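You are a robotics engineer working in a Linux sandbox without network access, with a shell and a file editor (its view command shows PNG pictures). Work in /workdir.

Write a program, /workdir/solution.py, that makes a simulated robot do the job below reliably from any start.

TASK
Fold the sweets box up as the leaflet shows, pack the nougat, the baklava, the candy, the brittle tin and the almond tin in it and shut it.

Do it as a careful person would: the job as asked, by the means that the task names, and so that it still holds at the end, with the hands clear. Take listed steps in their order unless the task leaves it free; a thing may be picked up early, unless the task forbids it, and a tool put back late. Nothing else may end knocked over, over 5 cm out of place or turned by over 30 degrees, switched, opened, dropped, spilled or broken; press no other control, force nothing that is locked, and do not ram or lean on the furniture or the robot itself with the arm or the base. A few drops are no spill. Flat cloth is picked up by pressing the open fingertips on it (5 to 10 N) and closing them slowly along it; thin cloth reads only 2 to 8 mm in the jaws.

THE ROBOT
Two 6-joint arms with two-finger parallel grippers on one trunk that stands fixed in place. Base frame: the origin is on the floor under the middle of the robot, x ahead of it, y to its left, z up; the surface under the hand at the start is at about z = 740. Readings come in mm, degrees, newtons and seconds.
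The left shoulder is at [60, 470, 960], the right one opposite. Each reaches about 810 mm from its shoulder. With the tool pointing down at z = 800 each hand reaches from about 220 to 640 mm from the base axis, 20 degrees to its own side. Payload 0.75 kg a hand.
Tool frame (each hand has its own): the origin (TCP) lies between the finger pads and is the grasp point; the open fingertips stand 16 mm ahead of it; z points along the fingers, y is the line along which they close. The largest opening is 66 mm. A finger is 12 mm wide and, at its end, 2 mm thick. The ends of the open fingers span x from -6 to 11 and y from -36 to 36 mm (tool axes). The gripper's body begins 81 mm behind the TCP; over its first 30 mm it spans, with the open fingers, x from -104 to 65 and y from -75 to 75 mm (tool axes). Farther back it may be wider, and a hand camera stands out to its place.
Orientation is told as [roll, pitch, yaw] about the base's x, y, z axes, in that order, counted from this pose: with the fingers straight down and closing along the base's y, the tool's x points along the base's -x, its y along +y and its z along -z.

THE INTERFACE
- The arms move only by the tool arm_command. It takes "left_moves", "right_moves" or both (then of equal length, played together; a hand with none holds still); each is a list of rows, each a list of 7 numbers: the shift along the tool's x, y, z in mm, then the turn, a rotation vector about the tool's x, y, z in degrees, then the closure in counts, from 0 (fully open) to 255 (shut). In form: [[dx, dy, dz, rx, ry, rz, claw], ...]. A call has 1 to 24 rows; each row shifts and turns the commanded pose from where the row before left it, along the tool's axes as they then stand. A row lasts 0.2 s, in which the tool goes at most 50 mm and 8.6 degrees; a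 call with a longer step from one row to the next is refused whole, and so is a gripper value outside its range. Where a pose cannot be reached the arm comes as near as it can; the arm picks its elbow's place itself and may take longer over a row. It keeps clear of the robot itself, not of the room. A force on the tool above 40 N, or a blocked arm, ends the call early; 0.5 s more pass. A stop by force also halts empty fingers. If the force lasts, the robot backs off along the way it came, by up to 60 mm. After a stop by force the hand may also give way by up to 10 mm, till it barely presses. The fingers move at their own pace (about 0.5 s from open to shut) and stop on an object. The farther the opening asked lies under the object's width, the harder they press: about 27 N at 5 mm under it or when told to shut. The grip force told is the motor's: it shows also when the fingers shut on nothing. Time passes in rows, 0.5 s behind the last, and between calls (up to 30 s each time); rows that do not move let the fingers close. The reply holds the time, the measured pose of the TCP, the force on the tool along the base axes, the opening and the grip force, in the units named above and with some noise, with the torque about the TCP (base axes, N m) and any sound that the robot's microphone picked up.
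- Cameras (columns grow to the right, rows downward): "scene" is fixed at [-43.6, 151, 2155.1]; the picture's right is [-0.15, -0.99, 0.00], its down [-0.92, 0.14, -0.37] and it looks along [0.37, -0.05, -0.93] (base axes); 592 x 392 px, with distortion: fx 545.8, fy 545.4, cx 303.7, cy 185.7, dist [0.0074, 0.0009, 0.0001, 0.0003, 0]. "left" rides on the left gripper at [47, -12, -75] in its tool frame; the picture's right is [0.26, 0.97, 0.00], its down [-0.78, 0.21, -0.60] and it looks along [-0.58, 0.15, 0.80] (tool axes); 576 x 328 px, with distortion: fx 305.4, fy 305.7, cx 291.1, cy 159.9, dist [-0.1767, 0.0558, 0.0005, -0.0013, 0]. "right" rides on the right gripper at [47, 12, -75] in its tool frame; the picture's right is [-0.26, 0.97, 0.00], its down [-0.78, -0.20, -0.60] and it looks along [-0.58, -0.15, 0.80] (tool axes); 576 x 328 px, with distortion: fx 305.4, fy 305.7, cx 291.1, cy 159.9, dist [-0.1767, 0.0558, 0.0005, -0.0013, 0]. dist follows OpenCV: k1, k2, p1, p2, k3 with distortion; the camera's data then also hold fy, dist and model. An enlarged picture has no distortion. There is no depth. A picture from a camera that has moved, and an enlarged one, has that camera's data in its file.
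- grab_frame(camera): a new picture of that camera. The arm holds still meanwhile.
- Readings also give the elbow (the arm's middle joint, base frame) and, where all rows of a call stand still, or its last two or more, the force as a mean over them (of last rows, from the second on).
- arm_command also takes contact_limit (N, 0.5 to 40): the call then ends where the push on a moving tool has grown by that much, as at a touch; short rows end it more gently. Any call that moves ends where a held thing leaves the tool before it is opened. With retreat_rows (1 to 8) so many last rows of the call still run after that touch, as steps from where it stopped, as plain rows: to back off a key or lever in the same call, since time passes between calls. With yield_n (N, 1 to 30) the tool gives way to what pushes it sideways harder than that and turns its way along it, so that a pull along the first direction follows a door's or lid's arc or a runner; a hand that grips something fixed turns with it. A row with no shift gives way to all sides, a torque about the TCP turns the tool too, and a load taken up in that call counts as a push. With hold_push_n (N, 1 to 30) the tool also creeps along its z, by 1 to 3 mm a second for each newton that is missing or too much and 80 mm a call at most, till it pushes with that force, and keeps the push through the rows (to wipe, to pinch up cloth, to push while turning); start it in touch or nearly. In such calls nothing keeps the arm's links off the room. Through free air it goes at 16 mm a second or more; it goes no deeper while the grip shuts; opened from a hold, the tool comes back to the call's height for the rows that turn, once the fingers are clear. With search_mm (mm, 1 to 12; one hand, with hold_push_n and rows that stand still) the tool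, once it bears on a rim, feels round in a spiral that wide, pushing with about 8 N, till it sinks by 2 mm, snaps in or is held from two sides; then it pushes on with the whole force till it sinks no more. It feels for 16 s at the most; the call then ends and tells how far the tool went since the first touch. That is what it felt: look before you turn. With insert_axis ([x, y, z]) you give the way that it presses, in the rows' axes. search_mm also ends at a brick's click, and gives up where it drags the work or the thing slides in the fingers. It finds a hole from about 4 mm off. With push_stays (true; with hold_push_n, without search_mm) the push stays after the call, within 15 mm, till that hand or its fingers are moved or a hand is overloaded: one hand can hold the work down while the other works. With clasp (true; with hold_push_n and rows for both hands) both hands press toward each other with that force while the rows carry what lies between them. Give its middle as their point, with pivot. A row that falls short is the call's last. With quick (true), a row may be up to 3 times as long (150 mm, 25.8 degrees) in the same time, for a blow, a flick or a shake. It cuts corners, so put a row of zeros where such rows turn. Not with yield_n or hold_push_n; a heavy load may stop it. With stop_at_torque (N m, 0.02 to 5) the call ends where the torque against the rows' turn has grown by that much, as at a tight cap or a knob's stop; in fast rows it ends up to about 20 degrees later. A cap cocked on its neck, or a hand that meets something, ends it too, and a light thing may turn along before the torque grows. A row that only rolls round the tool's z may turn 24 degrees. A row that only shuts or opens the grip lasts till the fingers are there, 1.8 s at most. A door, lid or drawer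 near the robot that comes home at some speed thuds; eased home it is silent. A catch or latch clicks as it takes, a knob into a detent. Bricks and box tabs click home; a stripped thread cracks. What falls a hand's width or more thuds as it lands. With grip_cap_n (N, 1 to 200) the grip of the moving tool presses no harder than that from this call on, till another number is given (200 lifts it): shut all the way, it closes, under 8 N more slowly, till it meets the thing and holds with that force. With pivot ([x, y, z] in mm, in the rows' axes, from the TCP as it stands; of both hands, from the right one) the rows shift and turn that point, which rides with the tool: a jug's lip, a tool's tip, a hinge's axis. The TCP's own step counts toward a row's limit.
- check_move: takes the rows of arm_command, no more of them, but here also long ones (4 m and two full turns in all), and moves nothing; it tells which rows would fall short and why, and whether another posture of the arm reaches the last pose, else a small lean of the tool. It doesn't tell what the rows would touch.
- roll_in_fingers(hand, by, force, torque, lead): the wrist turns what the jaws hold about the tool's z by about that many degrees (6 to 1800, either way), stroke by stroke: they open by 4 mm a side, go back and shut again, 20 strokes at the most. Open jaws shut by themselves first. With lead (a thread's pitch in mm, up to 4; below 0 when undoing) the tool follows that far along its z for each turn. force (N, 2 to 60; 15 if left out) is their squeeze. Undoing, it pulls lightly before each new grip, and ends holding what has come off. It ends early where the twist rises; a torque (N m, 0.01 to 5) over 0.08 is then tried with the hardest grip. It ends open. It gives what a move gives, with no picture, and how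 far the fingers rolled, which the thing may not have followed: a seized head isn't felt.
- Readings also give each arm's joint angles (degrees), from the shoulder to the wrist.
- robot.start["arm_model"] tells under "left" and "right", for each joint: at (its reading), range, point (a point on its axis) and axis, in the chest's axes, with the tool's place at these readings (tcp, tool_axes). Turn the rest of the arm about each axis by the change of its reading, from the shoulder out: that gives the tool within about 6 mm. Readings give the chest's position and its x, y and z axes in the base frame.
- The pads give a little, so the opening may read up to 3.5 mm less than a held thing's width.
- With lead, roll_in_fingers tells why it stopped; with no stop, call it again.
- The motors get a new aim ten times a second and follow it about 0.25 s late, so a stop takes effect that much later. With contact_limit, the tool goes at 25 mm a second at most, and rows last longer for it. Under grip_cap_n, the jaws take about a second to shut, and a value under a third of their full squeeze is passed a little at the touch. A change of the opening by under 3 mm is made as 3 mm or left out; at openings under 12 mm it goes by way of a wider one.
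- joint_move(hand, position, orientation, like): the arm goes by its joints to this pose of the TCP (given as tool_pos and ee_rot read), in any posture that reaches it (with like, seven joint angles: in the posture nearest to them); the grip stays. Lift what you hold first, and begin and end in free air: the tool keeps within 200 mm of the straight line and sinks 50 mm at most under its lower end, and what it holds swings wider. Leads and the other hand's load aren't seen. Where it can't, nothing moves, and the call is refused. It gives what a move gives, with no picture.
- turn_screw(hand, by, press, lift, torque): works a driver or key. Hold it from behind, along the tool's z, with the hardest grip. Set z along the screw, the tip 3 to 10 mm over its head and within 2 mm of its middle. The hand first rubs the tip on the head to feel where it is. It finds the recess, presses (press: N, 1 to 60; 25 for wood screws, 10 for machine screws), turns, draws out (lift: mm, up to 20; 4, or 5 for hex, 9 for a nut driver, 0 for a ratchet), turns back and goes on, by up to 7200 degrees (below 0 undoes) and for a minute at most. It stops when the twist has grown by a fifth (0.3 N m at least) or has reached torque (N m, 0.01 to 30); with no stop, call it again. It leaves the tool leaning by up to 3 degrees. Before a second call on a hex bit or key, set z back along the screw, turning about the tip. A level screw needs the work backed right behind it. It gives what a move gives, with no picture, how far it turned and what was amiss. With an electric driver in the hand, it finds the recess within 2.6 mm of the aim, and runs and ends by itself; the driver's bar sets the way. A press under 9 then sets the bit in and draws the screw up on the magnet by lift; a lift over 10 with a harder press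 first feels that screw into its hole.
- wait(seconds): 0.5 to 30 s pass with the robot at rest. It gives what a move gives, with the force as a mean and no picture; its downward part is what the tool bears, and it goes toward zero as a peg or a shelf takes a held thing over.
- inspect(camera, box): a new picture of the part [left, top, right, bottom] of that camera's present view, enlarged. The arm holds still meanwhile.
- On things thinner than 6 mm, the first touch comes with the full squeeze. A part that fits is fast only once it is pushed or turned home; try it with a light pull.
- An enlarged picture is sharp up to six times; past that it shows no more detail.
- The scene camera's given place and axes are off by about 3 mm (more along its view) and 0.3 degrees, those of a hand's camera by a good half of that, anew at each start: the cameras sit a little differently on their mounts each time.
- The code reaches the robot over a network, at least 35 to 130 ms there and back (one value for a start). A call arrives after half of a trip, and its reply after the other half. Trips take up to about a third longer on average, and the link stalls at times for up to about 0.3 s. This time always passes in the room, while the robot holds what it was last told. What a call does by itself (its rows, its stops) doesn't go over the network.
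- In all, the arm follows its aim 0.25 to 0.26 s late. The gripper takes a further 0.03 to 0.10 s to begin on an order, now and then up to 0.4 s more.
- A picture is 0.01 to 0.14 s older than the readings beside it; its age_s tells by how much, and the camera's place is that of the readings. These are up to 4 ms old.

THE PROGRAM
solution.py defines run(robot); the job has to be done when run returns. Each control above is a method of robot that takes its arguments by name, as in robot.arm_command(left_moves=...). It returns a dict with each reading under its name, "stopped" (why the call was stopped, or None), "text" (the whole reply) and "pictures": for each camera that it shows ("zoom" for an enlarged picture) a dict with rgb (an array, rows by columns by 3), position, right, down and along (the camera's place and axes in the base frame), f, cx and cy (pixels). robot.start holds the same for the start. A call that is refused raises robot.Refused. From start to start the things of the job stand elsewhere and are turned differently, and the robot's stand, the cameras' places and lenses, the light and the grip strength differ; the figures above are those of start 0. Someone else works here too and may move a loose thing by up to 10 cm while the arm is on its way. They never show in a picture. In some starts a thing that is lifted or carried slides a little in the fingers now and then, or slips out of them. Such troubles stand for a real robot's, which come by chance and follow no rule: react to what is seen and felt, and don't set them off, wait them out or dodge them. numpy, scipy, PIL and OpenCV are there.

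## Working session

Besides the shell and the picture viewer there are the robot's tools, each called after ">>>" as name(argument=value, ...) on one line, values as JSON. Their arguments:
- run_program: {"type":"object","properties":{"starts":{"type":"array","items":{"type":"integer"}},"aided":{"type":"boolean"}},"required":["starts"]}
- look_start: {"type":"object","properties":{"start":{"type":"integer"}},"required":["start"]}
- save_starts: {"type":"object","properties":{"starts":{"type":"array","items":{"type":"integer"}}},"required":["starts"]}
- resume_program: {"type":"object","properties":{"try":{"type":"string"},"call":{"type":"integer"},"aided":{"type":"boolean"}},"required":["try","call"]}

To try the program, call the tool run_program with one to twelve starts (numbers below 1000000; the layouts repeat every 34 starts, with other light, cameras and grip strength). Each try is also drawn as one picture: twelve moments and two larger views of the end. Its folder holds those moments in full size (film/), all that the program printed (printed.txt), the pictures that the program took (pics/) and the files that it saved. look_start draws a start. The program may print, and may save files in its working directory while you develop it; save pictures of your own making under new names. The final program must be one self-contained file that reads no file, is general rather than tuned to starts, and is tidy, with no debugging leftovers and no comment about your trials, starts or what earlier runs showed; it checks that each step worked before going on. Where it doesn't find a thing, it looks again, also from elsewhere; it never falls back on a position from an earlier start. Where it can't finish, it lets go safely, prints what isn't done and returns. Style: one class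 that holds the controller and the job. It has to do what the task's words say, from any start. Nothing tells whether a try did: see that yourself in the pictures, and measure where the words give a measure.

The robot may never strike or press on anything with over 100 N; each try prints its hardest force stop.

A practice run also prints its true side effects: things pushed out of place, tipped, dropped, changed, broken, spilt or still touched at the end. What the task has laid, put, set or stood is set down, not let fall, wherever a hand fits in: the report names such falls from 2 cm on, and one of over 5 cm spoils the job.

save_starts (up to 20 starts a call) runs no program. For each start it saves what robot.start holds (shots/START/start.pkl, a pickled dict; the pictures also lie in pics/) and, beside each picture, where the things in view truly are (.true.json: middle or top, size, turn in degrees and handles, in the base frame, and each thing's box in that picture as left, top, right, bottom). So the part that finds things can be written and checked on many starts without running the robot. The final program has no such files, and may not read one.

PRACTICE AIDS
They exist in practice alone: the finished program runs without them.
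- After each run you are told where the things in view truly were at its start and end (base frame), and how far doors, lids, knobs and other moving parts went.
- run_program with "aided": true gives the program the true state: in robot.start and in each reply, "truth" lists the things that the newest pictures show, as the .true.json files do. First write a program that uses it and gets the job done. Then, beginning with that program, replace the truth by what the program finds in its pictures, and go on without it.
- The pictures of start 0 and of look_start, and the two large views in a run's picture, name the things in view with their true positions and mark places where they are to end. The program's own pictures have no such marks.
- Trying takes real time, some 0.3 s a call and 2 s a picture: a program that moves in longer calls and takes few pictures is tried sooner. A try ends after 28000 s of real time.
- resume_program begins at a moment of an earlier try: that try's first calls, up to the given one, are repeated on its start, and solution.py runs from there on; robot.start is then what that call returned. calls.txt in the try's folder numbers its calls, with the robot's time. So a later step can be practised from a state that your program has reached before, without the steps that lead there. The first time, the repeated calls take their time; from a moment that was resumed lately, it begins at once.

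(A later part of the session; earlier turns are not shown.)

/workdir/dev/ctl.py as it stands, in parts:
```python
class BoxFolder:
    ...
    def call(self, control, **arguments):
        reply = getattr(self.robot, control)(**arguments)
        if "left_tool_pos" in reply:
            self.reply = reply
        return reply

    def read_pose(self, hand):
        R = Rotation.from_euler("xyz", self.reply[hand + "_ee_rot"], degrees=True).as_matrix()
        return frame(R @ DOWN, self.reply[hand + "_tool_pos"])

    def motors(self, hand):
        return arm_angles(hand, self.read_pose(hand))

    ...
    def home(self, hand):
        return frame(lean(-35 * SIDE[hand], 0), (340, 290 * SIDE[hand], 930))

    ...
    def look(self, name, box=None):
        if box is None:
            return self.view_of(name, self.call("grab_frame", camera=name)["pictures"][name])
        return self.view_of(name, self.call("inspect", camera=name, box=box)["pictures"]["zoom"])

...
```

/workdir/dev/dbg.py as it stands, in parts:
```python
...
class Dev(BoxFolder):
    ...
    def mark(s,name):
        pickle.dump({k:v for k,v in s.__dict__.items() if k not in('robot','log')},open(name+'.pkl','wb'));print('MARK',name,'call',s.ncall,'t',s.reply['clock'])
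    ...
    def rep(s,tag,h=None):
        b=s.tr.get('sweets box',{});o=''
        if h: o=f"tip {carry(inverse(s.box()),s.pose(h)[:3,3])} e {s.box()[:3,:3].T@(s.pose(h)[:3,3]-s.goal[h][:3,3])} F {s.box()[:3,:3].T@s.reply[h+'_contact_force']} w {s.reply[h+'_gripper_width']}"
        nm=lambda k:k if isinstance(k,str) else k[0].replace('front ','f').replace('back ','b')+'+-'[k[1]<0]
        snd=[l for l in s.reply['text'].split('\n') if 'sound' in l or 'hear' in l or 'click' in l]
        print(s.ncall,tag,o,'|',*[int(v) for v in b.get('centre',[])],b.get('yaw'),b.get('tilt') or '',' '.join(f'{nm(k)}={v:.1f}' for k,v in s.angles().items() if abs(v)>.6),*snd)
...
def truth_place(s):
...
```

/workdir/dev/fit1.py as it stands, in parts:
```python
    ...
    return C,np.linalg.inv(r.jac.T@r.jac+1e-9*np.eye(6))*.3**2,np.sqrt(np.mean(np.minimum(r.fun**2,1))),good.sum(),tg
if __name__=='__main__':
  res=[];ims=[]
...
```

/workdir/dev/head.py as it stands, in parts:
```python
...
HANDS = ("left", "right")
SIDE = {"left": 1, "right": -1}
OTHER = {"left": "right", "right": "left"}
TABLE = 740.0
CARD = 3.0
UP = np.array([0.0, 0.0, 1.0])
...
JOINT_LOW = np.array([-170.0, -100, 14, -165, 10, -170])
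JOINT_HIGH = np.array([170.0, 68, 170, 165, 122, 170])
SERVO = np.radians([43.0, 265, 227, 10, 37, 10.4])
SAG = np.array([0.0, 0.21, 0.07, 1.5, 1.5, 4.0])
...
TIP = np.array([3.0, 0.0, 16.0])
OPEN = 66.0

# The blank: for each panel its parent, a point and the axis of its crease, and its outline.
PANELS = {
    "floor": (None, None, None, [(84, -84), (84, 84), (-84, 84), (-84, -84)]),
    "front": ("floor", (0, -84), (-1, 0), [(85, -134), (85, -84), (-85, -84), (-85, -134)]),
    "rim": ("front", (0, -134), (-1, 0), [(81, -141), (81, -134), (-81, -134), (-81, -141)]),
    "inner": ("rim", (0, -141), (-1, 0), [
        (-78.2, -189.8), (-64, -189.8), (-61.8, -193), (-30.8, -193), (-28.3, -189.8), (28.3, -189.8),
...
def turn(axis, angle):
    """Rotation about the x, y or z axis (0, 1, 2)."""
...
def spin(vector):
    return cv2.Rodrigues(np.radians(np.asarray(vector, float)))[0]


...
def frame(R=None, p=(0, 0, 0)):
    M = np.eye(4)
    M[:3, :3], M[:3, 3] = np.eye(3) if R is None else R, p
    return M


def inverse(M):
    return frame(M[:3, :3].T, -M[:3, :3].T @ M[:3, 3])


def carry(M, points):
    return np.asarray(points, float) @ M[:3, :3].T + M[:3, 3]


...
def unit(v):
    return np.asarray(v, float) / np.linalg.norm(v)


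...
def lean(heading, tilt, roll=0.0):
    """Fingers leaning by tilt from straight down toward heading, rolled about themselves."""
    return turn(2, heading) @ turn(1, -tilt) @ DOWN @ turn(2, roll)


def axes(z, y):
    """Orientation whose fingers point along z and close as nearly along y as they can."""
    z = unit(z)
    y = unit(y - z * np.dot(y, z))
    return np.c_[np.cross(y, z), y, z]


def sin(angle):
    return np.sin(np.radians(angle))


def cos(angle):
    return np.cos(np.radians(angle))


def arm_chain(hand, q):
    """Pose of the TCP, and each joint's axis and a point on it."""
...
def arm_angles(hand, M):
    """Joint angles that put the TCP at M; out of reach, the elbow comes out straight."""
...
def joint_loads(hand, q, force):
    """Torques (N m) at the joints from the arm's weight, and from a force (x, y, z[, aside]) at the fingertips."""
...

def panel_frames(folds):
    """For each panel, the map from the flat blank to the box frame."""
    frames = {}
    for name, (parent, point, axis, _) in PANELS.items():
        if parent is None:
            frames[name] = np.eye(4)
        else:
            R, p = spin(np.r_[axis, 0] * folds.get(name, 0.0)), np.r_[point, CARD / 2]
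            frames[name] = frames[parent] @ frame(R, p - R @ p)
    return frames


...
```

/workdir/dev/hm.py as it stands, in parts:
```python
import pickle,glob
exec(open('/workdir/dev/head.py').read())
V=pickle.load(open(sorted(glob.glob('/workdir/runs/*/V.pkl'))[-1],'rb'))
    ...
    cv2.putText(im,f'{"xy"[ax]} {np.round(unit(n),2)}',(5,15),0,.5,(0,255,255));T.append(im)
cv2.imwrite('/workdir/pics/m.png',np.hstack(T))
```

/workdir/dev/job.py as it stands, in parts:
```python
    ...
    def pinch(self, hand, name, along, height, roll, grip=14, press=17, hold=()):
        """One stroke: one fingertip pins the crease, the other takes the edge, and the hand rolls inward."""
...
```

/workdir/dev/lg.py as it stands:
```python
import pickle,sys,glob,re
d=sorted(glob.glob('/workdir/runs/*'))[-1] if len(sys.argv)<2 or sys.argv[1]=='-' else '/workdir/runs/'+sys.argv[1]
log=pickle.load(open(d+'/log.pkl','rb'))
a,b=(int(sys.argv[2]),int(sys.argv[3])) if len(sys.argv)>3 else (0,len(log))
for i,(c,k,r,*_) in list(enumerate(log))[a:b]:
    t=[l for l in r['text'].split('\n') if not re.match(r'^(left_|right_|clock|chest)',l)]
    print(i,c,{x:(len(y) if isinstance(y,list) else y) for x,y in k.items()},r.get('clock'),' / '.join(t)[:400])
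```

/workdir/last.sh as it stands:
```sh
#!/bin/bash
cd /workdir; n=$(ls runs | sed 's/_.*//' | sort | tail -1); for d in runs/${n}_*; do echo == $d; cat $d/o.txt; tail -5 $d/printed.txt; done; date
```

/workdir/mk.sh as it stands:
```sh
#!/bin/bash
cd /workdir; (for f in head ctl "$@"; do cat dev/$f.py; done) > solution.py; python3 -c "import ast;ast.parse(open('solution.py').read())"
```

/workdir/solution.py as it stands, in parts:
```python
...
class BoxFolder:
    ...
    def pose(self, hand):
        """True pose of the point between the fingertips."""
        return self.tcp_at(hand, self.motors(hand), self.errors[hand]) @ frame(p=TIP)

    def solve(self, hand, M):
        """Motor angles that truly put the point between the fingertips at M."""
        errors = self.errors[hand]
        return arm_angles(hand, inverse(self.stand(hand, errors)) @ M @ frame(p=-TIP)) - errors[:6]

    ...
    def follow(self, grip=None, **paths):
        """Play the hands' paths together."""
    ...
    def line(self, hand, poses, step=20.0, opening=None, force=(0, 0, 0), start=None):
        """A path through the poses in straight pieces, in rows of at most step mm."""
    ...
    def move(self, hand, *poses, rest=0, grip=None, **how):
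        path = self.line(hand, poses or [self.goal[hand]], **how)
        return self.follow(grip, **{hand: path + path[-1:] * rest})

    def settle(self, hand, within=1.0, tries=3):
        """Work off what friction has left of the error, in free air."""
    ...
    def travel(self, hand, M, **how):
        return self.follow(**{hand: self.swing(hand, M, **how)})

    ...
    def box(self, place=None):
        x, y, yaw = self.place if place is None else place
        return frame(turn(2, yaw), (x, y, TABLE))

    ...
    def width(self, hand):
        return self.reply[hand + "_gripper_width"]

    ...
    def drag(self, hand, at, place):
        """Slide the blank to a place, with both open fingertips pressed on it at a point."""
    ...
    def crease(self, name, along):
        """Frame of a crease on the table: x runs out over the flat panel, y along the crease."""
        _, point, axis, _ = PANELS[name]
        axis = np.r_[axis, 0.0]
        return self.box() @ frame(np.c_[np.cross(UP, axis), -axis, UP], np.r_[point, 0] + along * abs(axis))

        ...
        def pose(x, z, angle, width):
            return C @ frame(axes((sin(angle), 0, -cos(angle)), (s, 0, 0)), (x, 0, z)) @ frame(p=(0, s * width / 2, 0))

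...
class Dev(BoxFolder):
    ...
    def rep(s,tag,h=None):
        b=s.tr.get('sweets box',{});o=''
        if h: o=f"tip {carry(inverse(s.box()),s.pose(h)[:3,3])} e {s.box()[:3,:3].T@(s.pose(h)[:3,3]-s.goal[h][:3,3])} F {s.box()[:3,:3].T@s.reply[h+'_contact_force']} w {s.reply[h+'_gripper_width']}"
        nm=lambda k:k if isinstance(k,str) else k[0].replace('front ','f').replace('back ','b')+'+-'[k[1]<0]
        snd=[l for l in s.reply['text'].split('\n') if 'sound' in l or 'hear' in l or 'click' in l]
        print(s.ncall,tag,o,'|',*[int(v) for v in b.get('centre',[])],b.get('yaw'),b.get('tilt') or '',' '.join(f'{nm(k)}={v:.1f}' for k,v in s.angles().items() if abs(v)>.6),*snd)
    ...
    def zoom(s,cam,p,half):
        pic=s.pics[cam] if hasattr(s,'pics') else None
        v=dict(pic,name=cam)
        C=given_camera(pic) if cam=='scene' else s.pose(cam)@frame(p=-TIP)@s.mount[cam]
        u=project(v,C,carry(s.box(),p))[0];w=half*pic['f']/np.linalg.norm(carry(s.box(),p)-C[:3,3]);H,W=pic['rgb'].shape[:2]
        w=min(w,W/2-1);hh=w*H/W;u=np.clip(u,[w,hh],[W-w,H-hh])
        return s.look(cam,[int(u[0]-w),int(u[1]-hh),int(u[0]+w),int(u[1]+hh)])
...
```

View /workdir/runs/003_start0/pics/001_zoom.png

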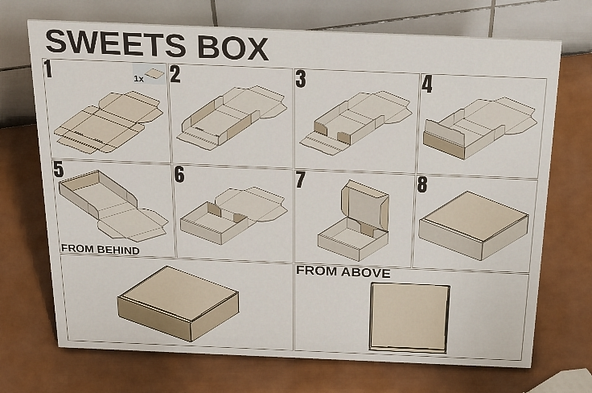

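View /workdir/runs/021_start11/film.png

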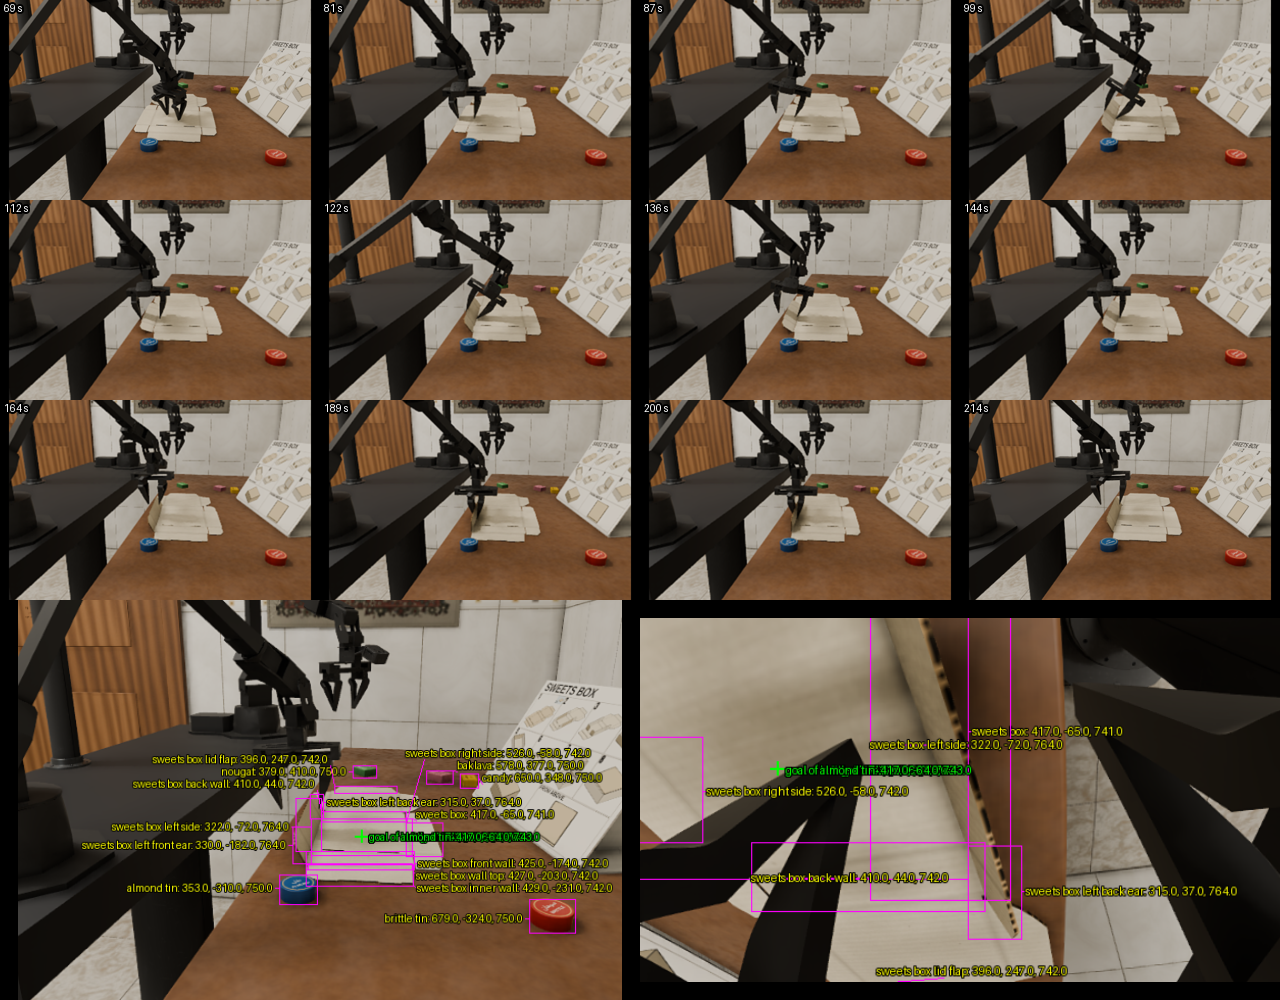

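```bash
cd /workdir && python3 - <<'E'
s=open('dev/head.py').read()
s=s.replace('''# The blank: for each''','''# A hand as balls (x, y, distance behind the fingertips, radius); a finger's y counts from its inner face.
FINGER = np.array([(k * x, y, h, r) for x, y, h, r in (
    (2.5, 1.7, 3, 2.3), (4.5, 3.3, 10, 3), (6.5, 5.6, 20, 4), (8.5, 8.4, 32, 5.5), (11.5, 11.6, 46, 7.3),
    (14.5, 15.3, 62, 9.5), (13, 16.5, 78, 12)) for k in (1, -1)])
BODY = np.array([(x, y, 101, 15) for x in (-9, 14) for y in range(-63, 64, 21)] + [
    (50, 12, 95, 16), (30, 12, 100, 12), (-97, 0, 131, 33), (-60, 0, 127, 30), (-9, 0, 131, 32),
    (0, 0, 175, 44), (0, 0, 216, 46)], float)

# The blank: for each''')
s=s.replace('''def panel_frames(folds):''','''def hand_balls(hand, M, opening):
    """Balls (centre, radius, distance behind the fingertips) that cover a hand at M and its forearm."""
    finger = FINGER + (0, opening / 2, 0, 0)
    balls = np.r_[finger, finger * (1, -1, 1, 1), BODY * (1, -SIDE[hand], 1, 1)]
    elbow, wrist = arm_chain(hand, arm_angles(hand, M @ frame(p=-TIP)))[2][2:4]
    arm = np.c_[np.linspace(wrist, elbow, 7)[1:], np.full((6, 2), (36, 300))]
    return np.r_[np.c_[carry(M, balls[:, :3] * (1, 1, -1)), balls[:, 3], balls[:, 2]], arm]


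def room_between(a, b):
    """Least gap between two sets of balls; near the fingertips a gap counts for more."""
    gap = np.linalg.norm(a[:, None, :3] - b[:, :3], axis=2) - a[:, 3:4] - b[:, 3]
    return (gap * np.maximum(1, 70 / (np.maximum(a[:, 4:], b[:, 4]) + 20))).min()


def panel_frames(folds):''')
open('dev/head.py','w').write(s)
E
cat > dev/job2.py <<'E'

    # ------------------------------------------------------------------ planning

    def standing(self, folds, skip=()):
        """The panels that are off the table, as (map from the base frame, low corner, high corner)."""
        found = []
        for name, F in panel_frames(folds).items():
            outline = np.array(PANELS[name][3], float)
            if name not in skip and carry(F, np.c_[outline, 0 * outline[:, 0]])[:, 2].max() > 4:
                found.append((inverse(self.box() @ F), np.r_[outline.min(0), 0], np.r_[outline.max(0), CARD]))
        return found

    def room(self, balls, panels, touching=()):
        """Least gap from a hand to table, trunk and panels; the fingers may touch the last named."""
        centre, radius, depth = balls[:, :3], balls[:, 3], balls[:, 4]
        weight = np.maximum(1, 70 / (depth + 20))
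        gaps = [(centre[:, 2] - radius - TABLE - CARD)[depth > 40],
                (np.hypot(np.maximum(centre[:, 0] - 165, 0), np.maximum(825 - centre[:, 2], 0)) - radius)[depth < 200]]
        for group, part in ((panels, depth > 0), (touching, depth > 70)):
            for F, low, high in group:
                p = carry(F, centre)
                gaps.append(((np.linalg.norm(p - np.clip(p, low, high), axis=1) - radius) * weight)[part])
        return min(gap.min() for gap in gaps)

    def slack(self, hand, M, force=(0, 0, 0)):
        """Degrees that the nearest joint has left when the fingertips push with force at M."""
        q = self.solve(hand, M)
        aim = q + joint_loads(hand, q, force)[1] / SERVO
        return min((np.minimum(q, aim) - JOINT_LOW).min(), (JOINT_HIGH - np.maximum(q, aim)).min())

    def holds(self, hand, spots, scenes, force):
        """Ways to press both fingertips on the card at one of the spots, as (merit, pose, opening, balls), best first."""
        found = []
        for spot, worth in spots:
            for heading in range(-110, 31, 20):
                for tilt in (0, 15, 25, 35, 45):
                    for roll in (0, 180):
                        R = lean(heading * SIDE[hand], tilt, roll)
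                        M = frame(R, carry(self.box(), (*spot, CARD + 4.5 * sin(tilt))))
                        slack = self.slack(hand, M, force)
                        if slack > 2:
                            for opening in (OPEN, 40):
                                balls = hand_balls(hand, M, opening)
                                room = min(self.room(balls, scene) for scene in scenes)
                                found.append((min(slack * 2, room, 18), worth - tilt / 15 + opening / 15, M, opening, balls))
        return sorted(found, key=lambda o: -o[0] - o[1])

    def pair(self, works, holds):
        """The way to work and the way to hold that suit each other best."""
        best = (-np.inf, None, None)
        for work in works:
            for hold in holds:
                if min(work[0], hold[0]) + work[1] + hold[1] > best[0]:
                    room = min(work[0], hold[0], room_between(work[-1], hold[-1]) - 10)
                    best = max(best, (room + work[1] + hold[1], work, hold, room), key=lambda b: b[0])
        return best

    # ------------------------------------------------------------------ two hands

    def back_off(self, M, distance):
        return frame(p=distance * unit(UP - M[:3, 2])) @ M

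    def press_down(self, hand, M, opening, press=15):
        """Put both fingertips on the card and keep them pressed."""
        self.travel(hand, self.back_off(M, 65), opening=opening)
        self.move(hand, frame(p=6 * UP) @ M, step=12)
        self.settle(hand)
        path = self.line(hand, [M], step=3)
        path += [(M, opening, (0, 0, -press * k)) for k in (0.3, 0.6, 0.8, 1, 1)]
        self.follow(**{hand: path})

    def let_up(self, hand):
        M, push = self.goal[hand], np.array(self.push[hand], float)
        path = [(M, self.opening(hand), push * k) for k in (0.6, 0.3, 0)]
        self.follow(**{hand: path + self.line(hand, [frame(p=8 * UP) @ M, self.back_off(M, 70)], step=15)})

    def bend_pose(self, C, height, angle, out, tilt, s, bite=13):
        """Pose and opening with one finger's inner face behind a panel that stands at angle."""
        along, normal = np.array([cos(angle), 0, sin(angle)]), np.array([sin(angle), 0, -cos(angle)])
        out = np.interp(angle, (40, 100), (out, min(out, 5)))
        up = along if angle > 84 - out else np.array([sin(out + 6), 0, cos(out + 6)])
        tip = height * along + CARD / 2 * (normal + UP) - bite * up
        tip[2] = max(tip[2], 1.5 + 4.5 * abs(sin(tilt)))
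        opening = np.interp(angle, (30, 90), (36, 22))
        R = turn(1, out) @ turn(0, tilt) @ axes(-UP, (s, 0, 0))
        return C @ frame(R, tip) @ frame(p=(0, -s * opening / 2, 0)), opening

    def bend_force(self, C, height, angle, torque, bite=13):
        """The push that bends a crease with torque (N mm)."""
        lever = np.interp(angle, (75, 90), (height, height - bite))
        rise = np.interp(angle, (15, 60, 90, 160), (35, 5, 0, -70))
        return C[:3, :3] @ np.array([-cos(rise), 0, sin(rise)]) * torque / lever / sin(angle + rise)

    def plan_bend(self, name, height, middle, goal):
        start, best = self.folds.get(name, 0), (-np.inf,)
        angles = np.linspace(start, goal, 5)
        family = [name] + [n for n in PANELS if PANELS[n][0] == name]
        others = self.standing(self.folds, family)
        own = [self.standing({**self.folds, name: a}, set(PANELS) - set(family)) for a in angles]
        for hand in HANDS:
            works = []
            for along in (middle - 15, middle + 15):
                C = self.crease(name, along)
                for out in (0, 10, 20):
                    for tilt in (-40, -30, -15, 0, 15, 30, 40):
                        for s in (1, -1):
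                            path = [self.bend_pose(C, height, a, out, tilt, s) for a in angles]
                            slack = min(self.slack(hand, M, self.bend_force(C, height, a, 450)) for (M, _), a in zip(path, angles))
                            if slack > 2:
                                balls = [hand_balls(hand, *p) for p in path]
                                room = min(self.room(b, others, o) for b, o in zip(balls, own))
                                works.append((min(2 * slack, room, 18), out / 5 - abs(tilt) / 15, hand, along, out, tilt, s, np.vstack(balls)))
            B = inverse(self.box())
            spots = [(carry(B @ self.crease(name, middle + a), (-d, 0, 0))[:2], -d / 12) for d in (85, 100, 115) for a in (0,)]
            holds = self.holds(OTHER[hand], spots, [others + o for o in own[2:]], (0, 0, -18))
            found = self.pair(sorted(works, key=lambda o: -o[0] - o[1]), holds)
            best = max(best, found, key=lambda b: b[0])
        return best

    def bend(self, name, height, middle, goal, torque=370):
        """Fold a half raised panel over to goal while the other hand holds the card down."""
        _, work, hold, room = self.plan_bend(name, height, middle, goal)
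        hand, along, out, tilt, s = work[2:7]
        holder = OTHER[hand]
        print('plan', name, room, work[:7], hold[:2], carry(inverse(self.box()), hold[2][:3, 3]), hold[2][:3, 2], hold[3])
        C = self.crease(name, along)
        angle = self.folds.get(name, 0)
        M, opening = self.bend_pose(C, height, angle, out, tilt, s)
        wide = frame(p=C[:3, 0] * 7) @ M
        self.travel(hand, self.back_off(wide, 110), opening=opening)
        self.press_down(holder, *hold[2:4])
        self.rep('held', holder)
        held = self.pose(holder)
        self.move(hand, self.back_off(wide, 30), step=20)
        self.move(hand, wide, step=8)
        self.settle(hand)
        self.move(hand, M, step=4)
        self.rep('at', hand)

        def item(a, share=1.0):
            force = self.bend_force(C, height, a, torque * share)
            return (*self.bend_pose(C, height, a, out, tilt, s), (*force, s * self.opening(hand) / 2))

        def step(*items):
            brace = -0.5 * np.array(items[-1][2][:2])
            return self.follow(**{hand: list(items), holder: [(self.goal[holder], self.opening(holder), (*brace, -15))]})

        step(item(angle, 0.4), item(angle, 0.7))
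        grid = np.arange(0, 181.0)
        arc = np.array([carry(inverse(C) @ X, (0, s * w / 2, 0)) for X, w in (self.bend_pose(C, height, a, out, tilt, s) for a in grid)])
        for _ in range(40):
            aim = min(goal + 2, angle + 12)
            step(item((angle + aim) / 2), item(aim))
            tip = carry(inverse(C) @ self.pose(hand), (0, s * self.width(hand) / 2, 0))
            angle = grid[np.linalg.norm((arc - tip)[:, ::2], axis=1).argmin()]
            torque = np.clip(torque + 6 * (aim - angle), 150, 700)
            self.rep(f'aim {aim:.0f} got {angle:.0f} off {tip - arc[int(angle)]} tq {torque:.0f} hold {self.pose(holder)[:3,3]-held[:3,3]}', hand)
            if angle >= goal - 1:
                break
        self.zoom('scene', carry(inverse(self.box()) @ C, (0, 0, 20)), 130)
        rest = 0.65 * (angle - 17)
        back = np.linspace(angle, rest - 4, 8)
        for part in (back[:4], back[4:]):
            step(*[item(a, max(0, 0.8 * (a - rest) / (angle - rest))) for a in part])
            self.rep('back', hand)
        self.move(hand, self.back_off(self.goal[hand], 60), step=15)
        self.let_up(holder)
        self.rep('free', hand)
E
cat > dev/off.py <<'E'
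# offline: load a marked state without a robot
import sys,time
exec(open('/workdir/solution.py').read())
print=_print
def load(f):
    s=Dev.__new__(Dev);s.__dict__.update(pickle.load(open('/workdir/runs/'+f,'rb')));return s
E
./mk.sh job job2 dbg e1 && python3 - <<'E'
exec(open('/workdir/dev/off.py').read())
s=load('019_start11/drag.pkl')
for place in ((402,-70,3),(405,-100,0),(415,-100,0)):
  s.place=np.array(place,float)
  for name,H,mid,f in((('side',-1),50,0,{}),(('side',1),50,0,{('side',-1):90}),(('wing',-1),42,228,{('side',-1):90,('side',1):90}),(('wing',1),42,228,{('side',-1):90,('side',1):90,('wing',-1):90}),('flap',42,0,{('side',-1):90,('side',1):90,('wing',-1):90,('wing',1):90})):
    s.folds={**f,name:25};t=time.time()
    b=s.plan_bend(name,H,mid,155)
    if b[0]==-np.inf: print(name,'none');continue
    _,work,hold,room=b
    print(place,name,round(room,1),np.round(work[:2],1),work[2:7],np.round(hold[:2],1),carry(inverse(s.box()),hold[2][:3,3]),np.round(hold[2][:3,2]*10),hold[3],round(time.time()-t,1))
E
```

```text
(402, -70, 3) ('side', -1) 15.0 [18.  3.] ('left', 15, 20, 15, -1) [18.  -8.2] [31.   0.   6.2] [-2.  7. -7.] 66.0 2.4
(402, -70, 3) ('side', 1) 17.4 [18.  -0.7] ('right', -15, 10, 40, -1) [17.4 -8. ] [-16.    0.    5.6] [ 0. -6. -8.] 40 0.8
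(402, -70, 3) ('wing', -1) 8.8 [9.2 2. ] ('right', 213, 20, -30, 1) [ 8.8 -4.4] [  5.5 228.    4.9] [ 0. -4. -9.] 66.0 0.8
(402, -70, 3) ('wing', 1) 3.8 [18.  3.] ('left', 243, 20, -15, -1) [ 4.4 -7.4] [ -5.5 228.    6.2] [ 2.  7. -7.] 40 0.7
(402, -70, 3) flap 15.1 [16.2  2. ] ('left', 15, 20, 30, 1) [16.  -9.3] [ -0.  177.5   5.6] [ 2.  5. -8.] 40 0.8
(405, -100, 0) ('side', -1) 17.2 [17.2  0. ] ('left', 15, 10, 30, -1) [18.  -6.3] [16.   0.   5.6] [-2.  5. -8.] 66.0 1.4
(405, -100, 0) ('side', 1) 12.5 [12.6  2. ] ('right', -15, 20, 30, 1) [12.5 -8. ] [-16.    0.    5.6] [ 0. -6. -8.] 40 0.7
(405, -100, 0) ('wing', -1) 14.5 [14.5  2. ] ('right', 213, 20, -30, 1) [17.6 -5. ] [  5.5 228.    5.6] [-2. -5. -8.] 66.0 1.0
(405, -100, 0) ('wing', 1) 7.1 [12.1  1.3] ('left', 243, 20, -40, -1) [ 7.1 -6.8] [ -5.5 228.    5.6] [ 2.  5. -8.] 40 0.8
(405, -100, 0) flap 16.2 [16.2  2. ] ('left', 15, 20, 30, 1) [16.8 -7.5] [  0.  177.5   5.6] [ 0.  6. -8.] 66.0 0.9
(415, -100, 0) ('side', -1) 18 [18.  0.] ('left', 15, 10, 30, -1) [18.  -6.3] [16.   0.   5.6] [-2.  5. -8.] 66.0 1.0
(415, -100, 0) ('side', 1) 10.0 [10.   1.3] ('right', -15, 20, 40, 1) [13.1 -6.8] [-1.   0.   5.6] [ 2. -5. -8.] 40 0.7
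(415, -100, 0) ('wing', -1) 15.0 [15.  2.] ('right', 213, 20, -30, 1) [17.6 -5. ] [  5.5 228.    5.6] [-2. -5. -8.] 66.0 0.9
(415, -100, 0) ('wing', 1) 6.5 [16.1  2. ] ('left', 243, 20, -30, -1) [ 6.5 -7.4] [ -5.5 228.    6.2] [ 2.  7. -7.] 40 0.7
(415, -100, 0) flap 13.0 [13.  2.] ('left', 15, 20, 30, 1) [14.8 -7.5] [  0.  177.5   5.6] [ 0.  6. -8.] 66.0 0.9
```

```bash
cd /workdir && cat > dev/e1.py <<'E'
STATE='019_start11/drag.pkl'
def fix(s):
    s.look('scene');truth_place(s);s.rep(f'fix {s.place}')
def exp(s):
    fix(s)
    s.pinch('right',('side',-1),-20,50,42,grip=16)
    s.travel('right',s.home('right'))
    fix(s)
    s.mark('a')
    s.bend(('side',-1),50,0,155)
    fix(s)
E
./mk.sh job job2 dbg e1
```

```text
(no output)
```

>>> resume_program(try="019_start11", call=45, aided=true)

```text
start 11: the program ran to its end; ended at 120 s after 37 calls; force stops 1, the hardest at 40 N; side effects: none; picture: runs/025_start11/film.png
truly, at the start (base frame, mm): sweets box middle [406.0, 5.0, 741.0], turned 2.0 degrees; nougat middle [379.0, 410.0, 750.0], turned -50.0 degrees; sweets box inside top [406.0, 7.0, 743.0], turned 2.0 degrees; baklava middle [578.0, 377.0, 750.0], turned 137.0 degrees; candy middle [650.0, 348.0, 750.0], turned -89.0 degrees; brittle tin middle [679.0, -324.0, 750.0], turned 46.0 degrees; almond tin middle [353.0, -310.0, 750.0], turned 44.0 degrees; sweets box left front ear middle [301.0, -109.0, 741.0], turned to -0.0 degrees (shut 90.0, open 0.0); sweets box front wall middle [410.0, -104.0, 741.0], turned to -0.0 degrees (shut 90.0, open 0.0); sweets box left side middle [297.0, 1.0, 741.0], turned to 0.0 degrees (shut 90.0, open 0.0); sweets box wall top middle [411.0, -132.0, 741.0], turned to -0.0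 degrees (shut 90.0, open 0.0); sweets box inner wall middle [412.0, -160.0, 741.0], turned to -0.0 degrees (shut 90.0, open 0.0); sweets box right front ear middle [519.0, -101.0, 741.0], turned to -0.0 degrees (shut 90.0, open 0.0); sweets box left back ear middle [293.0, 110.0, 741.0], turned to 0.0 degrees (shut 90.0, open 0.0); sweets box right side middle [515.0, 9.0, 741.0], turned to 0.0 degrees (shut 90.0, open 0.0); sweets box back wall middle [402.0, 114.0, 741.0], turned to -0.0 degrees (shut 90.0, open 0.0)
truly, at the end (base frame, mm): sweets box middle [409.0, -74.0, 741.0], turned 2.0 degrees; nougat middle [379.0, 410.0, 750.0], turned -50.0 degrees; sweets box inside top [409.0, -72.0, 743.0], turned 2.0 degrees; baklava middle [578.0, 377.0, 750.0], turned 137.0 degrees; candy middle [650.0, 348.0, 750.0], turned -89.0 degrees; brittle tin middle [679.0, -324.0, 750.0], turned 46.0 degrees; almond tin middle [353.0, -310.0, 750.0], turned 44.0 degrees; sweets box left side middle [312.0, -77.0, 763.0], turned to 59.0 degrees (shut 90.0, open 0.0); sweets box right side middle [518.0, -70.0, 742.0], turned to 0.9 degrees (shut 90.0, open 0.0); sweets box front wall middle [413.0, -183.0, 742.0], turned to 0.6 degrees (shut 90.0, open 0.0); sweets box left back ear middle [308.0, 31.0, 763.0], turned to 0.4 degrees (shut 90.0, open 0.0); sweets box right front ear middle [522.0, -180.0, 742.0], turned to 0.6 degrees (shut 90.0, open 0.0); sweets box wall top middle [414.0, -211.0, 742.0], turned to -0.0 degrees (shut 90.0, open 0.0); sweets box back wall middle [405.0, 35.0, 742.0], turned to 0.0 degrees (shut 90.0, open 0.0); sweets box left front ear middle [316.0, -187.0, 763.0], turned to -0.0 degrees (shut 90.0, open 0.0); sweets box inner wall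 middle [415.0, -239.0, 742.0], turned to -0.0 degrees (shut 90.0, open 0.0)
truly, parts that move: sweets box left front ear turns from 90 (shut) to 0 (open) degrees: -0 at the start, -0 to 0.2 on the way, -0 at the end; sweets box front wall turns from 90 (shut) to 0 (open) degrees: -0 at the start, -0 to 0.8 on the way, 0.6 at the end; sweets box left side turns from 90 (shut) to 0 (open) degrees: 0 at the start, 0 to 108.3 on the way, 59 at the end; sweets box wall top turns from 90 (shut) to 0 (open) degrees: -0 at the start, -0 to -0 on the way, -0 at the end; sweets box inner wall turns from 90 (shut) to 0 (open) degrees: -0 at the start, -0 to -0 on the way, -0 at the end; sweets box right front ear turns from 90 (shut) to 0 (open) degrees: -0 at the start, -0 to 0.6 on the way, 0.6 at the end; sweets box left back ear turns from 90 (shut) to 0 (open) degrees: 0 at the start, 0 to 0.4 on the way, 0.4 at the end; sweets box right side turns from 90 (shut) to 0 (open) degrees: 0 at the start, 0 to 0.9 on the way, 0.9 at the end
```

```bash
cd /workdir && ./last.sh
```

```text
== runs/025_start11
46 fix [402.  -70.3   3.2]  | 402 -70 742 3.0  
52 shut x -4.0 g 16.5 tip [-107.7  -20.2    1.9] e [ 0.7 -0.2  0.2] F [ 4.8  1.9 20.6] w 55.6 | 399 -71 741 3.0  
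53 roll 35.2 tip [-105.4  -20.1   18.1] e [-3.9 -0.1 -2.5] F [-10.1   0.4  24.2] w 46.8 | 399 -71 741 3.0  side-=38.5
55 free tip [-112.3  -20.6   15. ] e [-2.  -0.6 -0.5] F [ 3.1  2.9 -2.1] w 64.9 | 404 -72 742 4.0  side-=13.7 front=0.7
57 fix [403.8 -71.6   4.2]  | 404 -72 742 4.0  front=0.7 side-=13.7
MARK a call 57 t 86.0
plan ('side', -1) 15.365003990914175 (18, 3.0, 'left', 15, 20, 15, -1) (18, -8.183333333333334) [31.   0.   6.2] [-0.2  0.7 -0.7] 66.0
64 held tip [30.7  2.1  8.3] e [-0.3  2.1  2.1] F [-0.4  7.9 27. ] w 64.0 | 404 -72 741 4.0  front=0.7 side-=13.7
70 at tip [-117.7   14.5    8.9] e [-7.4 -0.5  0. ] F [-5.1  9.9  5.8] w 36.1 | 404 -72 741 4.0  side-=13.7 front=0.7
72 aim 26 got 67 off [ -8.1  -0.9 -17.7] tq 150 hold [-0.5 -0.3  0.6] tip [-75.6  15.6  24.8] e [31.5  0.6  8.5] F [-8.2 -5.3 -6.6] w 37.4 | 404 -73 741 4.0  side-=65.2 front=0.7
stopped: stopped in row 2 (right hand): the force on the tool passed its limit at 40 N (the readings are from after the stop); the commanded pose is now the measured one
73 aim 79 got 68 off [ -6.5  -0.3 -14.4] tq 216 hold [ 2.5 -3.4  2.7] tip [-81.9  14.9  25.7] e [ -1.4  -0.1 -14. ] F [-2.5  0.7 -0.5] w 25.2 | 407 -75 743 4.0 1 side-=58.8 side+=0.9
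74 aim 80 got 115 off [ 0.7 -7.7 -1.1] tq 150 hold [ 2.9 -4.   0.8] tip [-58.   22.6  37.5] e [22.   7.6 -2.3] F [-7.   2.1 -3.1] w 25.6 | 409 -74 741 2.0  side-=108.3 side+=0.9 front=0.8
75 aim 127 got 151 off [-34.6 -13.4  21.7] tq 150 hold [ 2.8 -4.1  0.8] tip [-7.1 28.7 44. ] e [44.9 13.7 11.1] F [-3.   5.   0.5] w 21.6 | 409 -75 741 2.0  side+=0.9 side-=59.3
76 aim 157 got 162 off [-27.9  -8.   10.7] tq 150 hold [ 3.1 -4.1  0.7] tip [-10.7  23.2  26.4] e [28.9  8.2  8.1] F [-1.9  4.7  1.7] w 21.6 | 409 -75 741 2.0  side+=0.9 side-=59.0
78 back tip [-30.1  17.8  39.4] e [19.7  2.8  8.1] F [ 3.1 -5.7 -1.6] w 21.6 | 409 -75 741 2.0  side-=59.0 side+=0.9
79 back tip [-70.   10.8  50.3] e [ 4.4 -4.2 10.4] F [ 2.8 -6.  -2.3] w 21.6 | 409 -75 741 2.0  side-=59.0 side+=0.9
81 free tip [-73.1  21.8 108. ] e [ 5.1 -1.1  8.7] F [ 1.1  0.3 -2.1] w 21.6 | 409 -74 741 2.0  side-=59.0 side+=0.9
82 fix [409.  -74.    2.1]  | 409 -74 741 2.0  side-=59.0 side+=0.9
MARK end call 82 t 120.3
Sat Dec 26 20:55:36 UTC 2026
```

```bash
cd /workdir && cat > dev/tq.py <<'E'
exec(open('/workdir/dev/off.py').read())
def replay(run,state):
    s=load(state);log=pickle.load(open(f'/workdir/runs/{run}/log.pkl','rb'));n=s.ncall;out=[]
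    for c,k,r,*_ in log:
        n+=1
        if 'left_tool_pos' not in r: continue
        s.reply=r
        for h in HANDS:
            if h+'_moves' in k:
                if r['stopped']: s.command[h]=s.read_pose(h)
                else:
                    for row in k[h+'_moves']: s.command[h]=s.command[h]@frame(spin(row[3:6]),row[:3])
            q=s.motors(h);M,ax,pt=arm_chain(h,q);F=-np.array(r[h+'_contact_force']);T=-np.array(r[h+'_torque'])
            tau=(np.cross(M[:3,3]-pt,F)/1000*ax).sum(1)+ax@T
            out.append((n,h,arm_angles(h,s.command[h])-q+SAG*joint_loads(h,q,(0,0,0))[0],tau,q,r['clock']))
    return out
if __name__=='__main__':
    np.set_printoptions(precision=2)
    for n,h,d,tau,q,t in replay(sys.argv[1],sys.argv[2]):
        if h==sys.argv[3] and int(sys.argv[4])<=n<=int(sys.argv[5]): print(n,t,'dq',d,'K*dq',d*SERVO,'read',tau,'q',q.round())
E
python3 dev/tq.py 025_start11 019_start11/drag.pkl left 68 79;python3 dev/tq.py 025_start11 019_start11/drag.pkl right 61 73; python3 dev/lg.py - 24 28
```

```text
68 105.3 dq [-0.36 -0.25  0.07  0.13  0.23 -0.6 ] K*dq [-0.27 -1.17  0.28  0.02  0.15 -0.11] read [-0.42  0.68  1.7   0.09  0.95 -0.  ] q [ 72.  48.  77. -22.  39.  -0.]
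69 106.1 dq [-0.43  1.22 -1.05  0.27  0.29 -0.72] K*dq [-0.32  5.65 -4.16  0.05  0.18 -0.13] read [-0.8   1.07 -1.29 -0.36 -1.07 -0.04] q [ 72.  48.  76. -22.  39.  -0.]
70 107.1 dq [-1.    1.36 -1.15 -0.54 -0.12  0.19] K*dq [-0.75  6.28 -4.55 -0.09 -0.08  0.03] read [-1.    1.05 -2.17 -0.39 -1.7   0.06] q [ 72.  48.  76. -21.  39.  -3.]
71 108.6 dq [-3.66 -0.21 -1.44 -0.82  0.81 -0.14] K*dq [-2.75 -0.95 -5.71 -0.14  0.52 -0.02] read [-4.22 -0.78 -0.74 -1.06  0.2  -0.16] q [ 70.  48.  76. -26.  38.  -2.]
72 109.7 dq [-4.4  -0.89 -1.03 -1.09  1.   -0.98] K*dq [-3.3  -4.1  -4.09 -0.19  0.65 -0.18] read [-5.51 -3.21 -1.06 -1.54  0.96 -0.26] q [ 69.  48.  75. -27.  39.  -3.]
73 110.6 dq [ 0.    1.54  0.19  0.16  0.24 -0.05] K*dq [ 0.    7.13  0.77  0.03  0.16 -0.01] read [-1.22 -0.64 -0.73 -0.31 -0.21  0.05] q [ 69.  48.  75. -25.  39.  -4.]
74 111.6 dq [-2.5   1.28 -2.53 -0.35  2.1  -0.44] K*dq [ -1.87   5.93 -10.02  -0.06   1.36  -0.08] read [-3.2  -2.56 -2.5  -0.95 -0.95 -0.06] q [ 63.  47.  70.  -6.  45. -22.]
75 112.6 dq [ 0.77  2.27 -0.73  0.01  1.21 -0.14] K*dq [ 0.58 10.5  -2.9   0.    0.78 -0.03] read [-0.1  -0.62 -1.59 -0.02 -1.08 -0.03] q [ 56.  51.  61.   3.  51. -30.]
76 113.6 dq [ 0.72  2.25 -0.61  0.02  0.95  0.05] K*dq [ 0.54 10.42 -2.41  0.    0.62  0.01] read [ 0.41  0.11 -1.01  0.12 -0.9  -0.02] q [ 56.  54.  58.   4.  51. -32.]
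78 115.1 dq [ 0.62  0.62 -0.01  0.05  1.22  0.6 ] K*dq [ 0.46  2.87 -0.04  0.01  0.79  0.11] read [ 0.07 -0.02  1.32  0.03  1.03  0.04] q [ 58.  52.  61.   4.  51. -31.]
79 116.5 dq [ 0.53  0.61  0.26 -0.39  0.63  0.93] K*dq [ 0.4   2.83  1.02 -0.07  0.4   0.17] read [ 0.08 -0.4   1.25  0.05  1.09  0.04] q [ 62.  48.  66.   2.  48. -26.]
61 96.6 dq [-0.21  0.86 -0.59 -0.12 -0.07  0.44] K*dq [-0.16  3.97 -2.33 -0.02 -0.04  0.08] read [-0.29 -0.51 -0.94  0.28 -0.44  0.02] q [  31.   50.   81.   61.   55. -115.]
62 97.5 dq [-0.26  1.02 -0.81 -0.12 -0.4   0.49] K*dq [-0.2   4.7  -3.19 -0.02 -0.26  0.09] read [-0.89  0.04 -1.    0.3  -0.79  0.09] q [  31.   50.   81.   61.   55. -115.]
63 98.3 dq [-0.29  0.93 -0.54 -0.1  -0.65  0.01] K*dq [-0.22  4.32 -2.16 -0.02 -0.42  0.  ] read [-0.94 -0.13 -1.19  0.23 -0.92  0.01] q [  31.   51.   80.   61.   55. -115.]
64 100.5 dq [-1.34  3.5   1.52 -4.65 -1.39 -1.05] K*dq [-1.01 16.17  6.03 -0.81 -0.9  -0.19] read [-3.06 14.23  7.43 -4.24 -2.04 -0.86] q [  32.   51.   79.   56.   54. -115.]
65 102.4 dq [-1.37  3.5   1.59 -4.49 -1.41 -1.06] K*dq [-1.03 16.2   6.28 -0.78 -0.91 -0.19] read [-2.42 14.05  7.03 -3.95 -2.07 -0.83] q [  32.   51.   79.   56.   54. -115.]
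66 103.8 dq [-1.4   3.49  1.67 -4.31 -1.45 -1.16] K*dq [-1.05 16.15  6.62 -0.75 -0.94 -0.21] read [-2.61 14.07  7.1  -4.04 -2.07 -0.81] q [  32.   51.   79.   56.   54. -115.]
67 104.5 dq [-1.4   3.51  1.64 -4.35 -1.41 -1.05] K*dq [-1.05 16.22  6.48 -0.76 -0.91 -0.19] read [-2.7  14.11  7.19 -4.03 -2.07 -0.78] q [  32.   51.   79.   56.   54. -115.]
68 105.3 dq [-1.41  3.51  1.62 -4.35 -1.4  -1.06] K*dq [-1.06 16.24  6.44 -0.76 -0.9  -0.19] read [-2.47 13.79  7.02 -3.91 -1.99 -0.78] q [  32.   51.   79.   56.   54. -115.]
69 106.1 dq [-1.43  3.51  1.69 -4.18 -1.45 -1.13] K*dq [-1.07 16.23  6.7  -0.73 -0.94 -0.21] read [-2.22 13.86  6.9  -3.87 -2.05 -0.81] q [  32.   51.   79.   55.   54. -115.]
70 107.1 dq [-1.43  3.55  1.61 -4.26 -1.33 -1.06] K*dq [-1.07 16.4   6.36 -0.74 -0.86 -0.19] read [-2.36 14.51  7.35 -4.01 -2.06 -0.76] q [  32.   51.   79.   56.   54. -115.]
71 108.6 dq [ 0.1   3.87  2.81 -4.47 -0.22 -0.86] K*dq [ 0.08 17.88 11.12 -0.78 -0.14 -0.16] read [-0.3  16.15 11.03 -4.53  0.27 -0.57] q [  32.   50.   79.   55.   54. -115.]
72 109.7 dq [ 0.63  4.01  2.92 -4.54  0.16 -0.89] K*dq [ 0.47 18.54 11.56 -0.79  0.11 -0.16] read [ 1.22 15.93 11.71 -4.49  1.18 -0.54] q [  32.   50.   79.   55.   54. -115.]
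73 110.6 dq [ 0.    1.5   0.17 -0.43 -0.21 -0.01] K*dq [ 0.    6.93  0.68 -0.07 -0.13 -0.  ] read [ 0.05  1.92  0.45 -0.08 -0.51  0.05] q [  32.   50.   79.   55.   54. -115.]
24 arm_command {'left_moves': 2} 107.1 left joints allow a turn about the tool's z of: [60.0, -170.0]
25 arm_command {'left_moves': 2, 'right_moves': 2} 108.6 left joints allow a turn about the tool's z of: [170.0, -170.0] / right joints allow a turn about the tool's z of: [290.0, -60.0]
26 arm_command {'left_moves': 2, 'right_moves': 2} 109.7 left joints allow a turn about the tool's z of: [170.0, -180.0] / right joints allow a turn about the tool's z of: [290.0, -60.0]
27 arm_command {'left_moves': 2, 'right_moves': 2} 110.6 left joints allow a turn about the tool's z of: [170.0, -180.0] / right joints allow a turn about the tool's z of: [290.0, -60.0] / stops so far: 1, the hardest at 40 N / stopped in row 2 (right hand): the force on the tool passed its limit at 40 N (the readings are from after the stop); the commanded pose is now the measured one
```

```bash
cd /workdir && cat > dev/tq2.py <<'E'
import re,glob
__name__='x'
exec(open('/workdir/dev/tq.py').read())
np.set_printoptions(precision=2)
D=[]
for d in sorted(glob.glob('/workdir/runs/0[12]*')):
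    m=re.search(r"^STATE='(.*)'",open(d+'/solution.py').read(),re.M)
    if not m or not os.path.exists(d+'/log.pkl'): continue
    try: o=replay(d.split('/')[-1],m.group(1))
    except Exception as e: print(d,e);continue
    print(d,len(o));D+=[(h,dq,tau,q,d) for n,h,dq,tau,q,t in o]
im=np.full((700,1200,3),255,np.uint8)
for j in range(6):
    x=np.array([d[1][j] for d in D]);y=np.array([d[2][j] for d in D]);X=np.percentile(abs(x),99)*1.1;Y=np.percentile(abs(y),99)*1.1
    ox,oy=200+400*(j%3),175+350*(j//3)
    cv2.line(im,(ox-190,oy),(ox+190,oy),(0,0,0));cv2.line(im,(ox,oy-165),(ox,oy+165),(0,0,0))
    for d,a,b in zip(D,x,y):
        if abs(a)<X and abs(b)<Y: cv2.circle(im,(int(ox+a/X*190),int(oy-b/Y*165)),2,(0,0,255) if d[0]=='left' else (255,0,0),-1)
    cv2.putText(im,f'j{j+1} x {X:.1f}deg y {Y:.1f}Nm',(ox-190,oy-150),0,0.5,(0,0,0))
cv2.imwrite('/workdir/pics/m.png',im)
E
python3 dev/tq2.py
```

```text
/workdir/runs/011_start11 40
/workdir/runs/012_start11 32
/workdir/runs/013_start11 36
/workdir/runs/014_start11 4
/workdir/runs/015_start11 28
/workdir/runs/016_start11 46
/workdir/runs/017_start11 38
/workdir/runs/018_start11 74
/workdir/runs/019_start11 70
/workdir/runs/020_start11 94
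/workdir/runs/021_start11 32
/workdir/runs/022_start11 58
/workdir/runs/023_start11 52
/workdir/runs/024_start11 14
/workdir/runs/025_start11 66
```

View /workdir/pics/m.png

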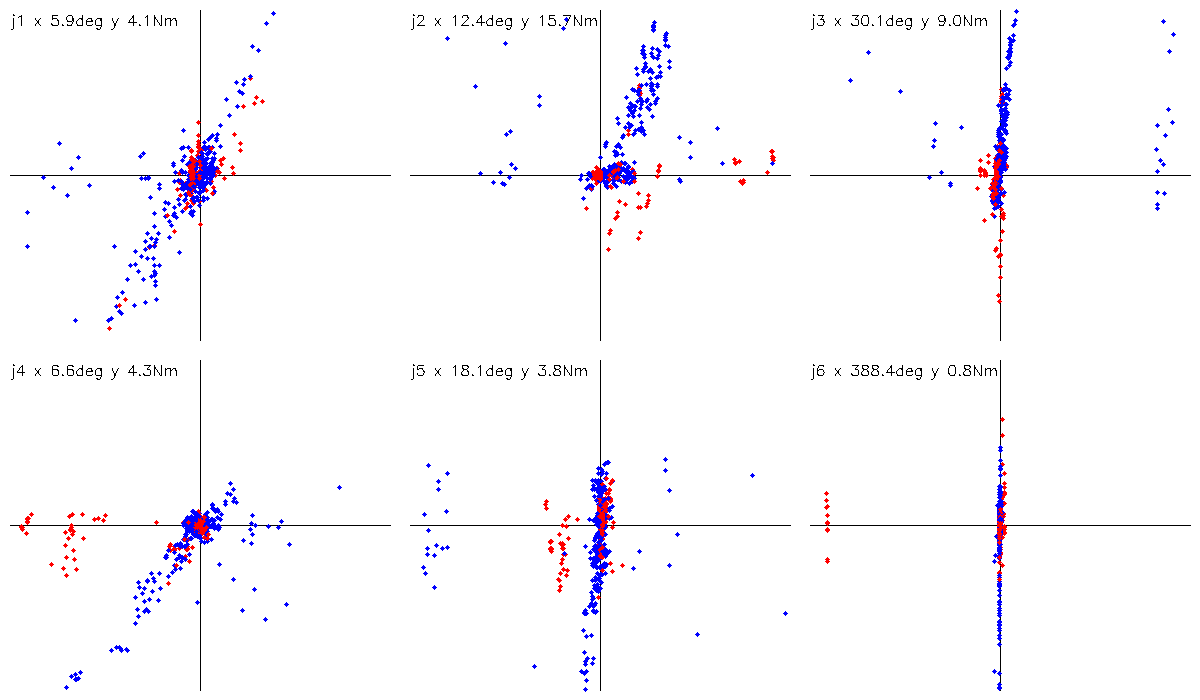

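```bash
cd /workdir && cat >> dev/tq2.py <<'E'
D=[d for d in D if (abs(d[1])<[7,5,4,7,4,5]).all() and d[4][-11:-8]>='013']
print(len(D))
im=np.full((700,1200,3),255,np.uint8)
for j in range(6):
    x=np.array([d[1][j] for d in D]);y=np.array([d[2][j] for d in D]);X=abs(x).max()*1.05;Y=abs(y).max()*1.05
    ox,oy=200+400*(j%3),175+350*(j//3)
    cv2.line(im,(ox-190,oy),(ox+190,oy),(0,0,0));cv2.line(im,(ox,oy-165),(ox,oy+165),(0,0,0))
    for d,a,b in zip(D,x,y):
        if abs(a)<X and abs(b)<Y: cv2.circle(im,(int(ox+a/X*190),int(oy-b/Y*165)),2,(0,0,255) if d[0]=='left' else (255,0,0),-1)
    cv2.putText(im,f'j{j+1} x {X:.1f}deg y {Y:.1f}Nm',(ox-190,oy-150),0,0.5,(0,0,0))
    m=abs(y)>0.35*Y;print(j+1,m.sum(),np.degrees((x[m]@y[m])/(x[m]@x[m])))
cv2.imwrite('/workdir/pics/m.png',im)
E
python3 dev/tq2.py | tail -7; grep -n "SERVO\|43" dev/fit*.py dev/kin.py dev/base.py | head
```

```text
547
1 36 80.93912504841933
2 92 171.61603994399934
3 37 231.5362742680733
4 28 57.55029181307845
5 33 124.58284886742624
6 28 32.98476874966637
```

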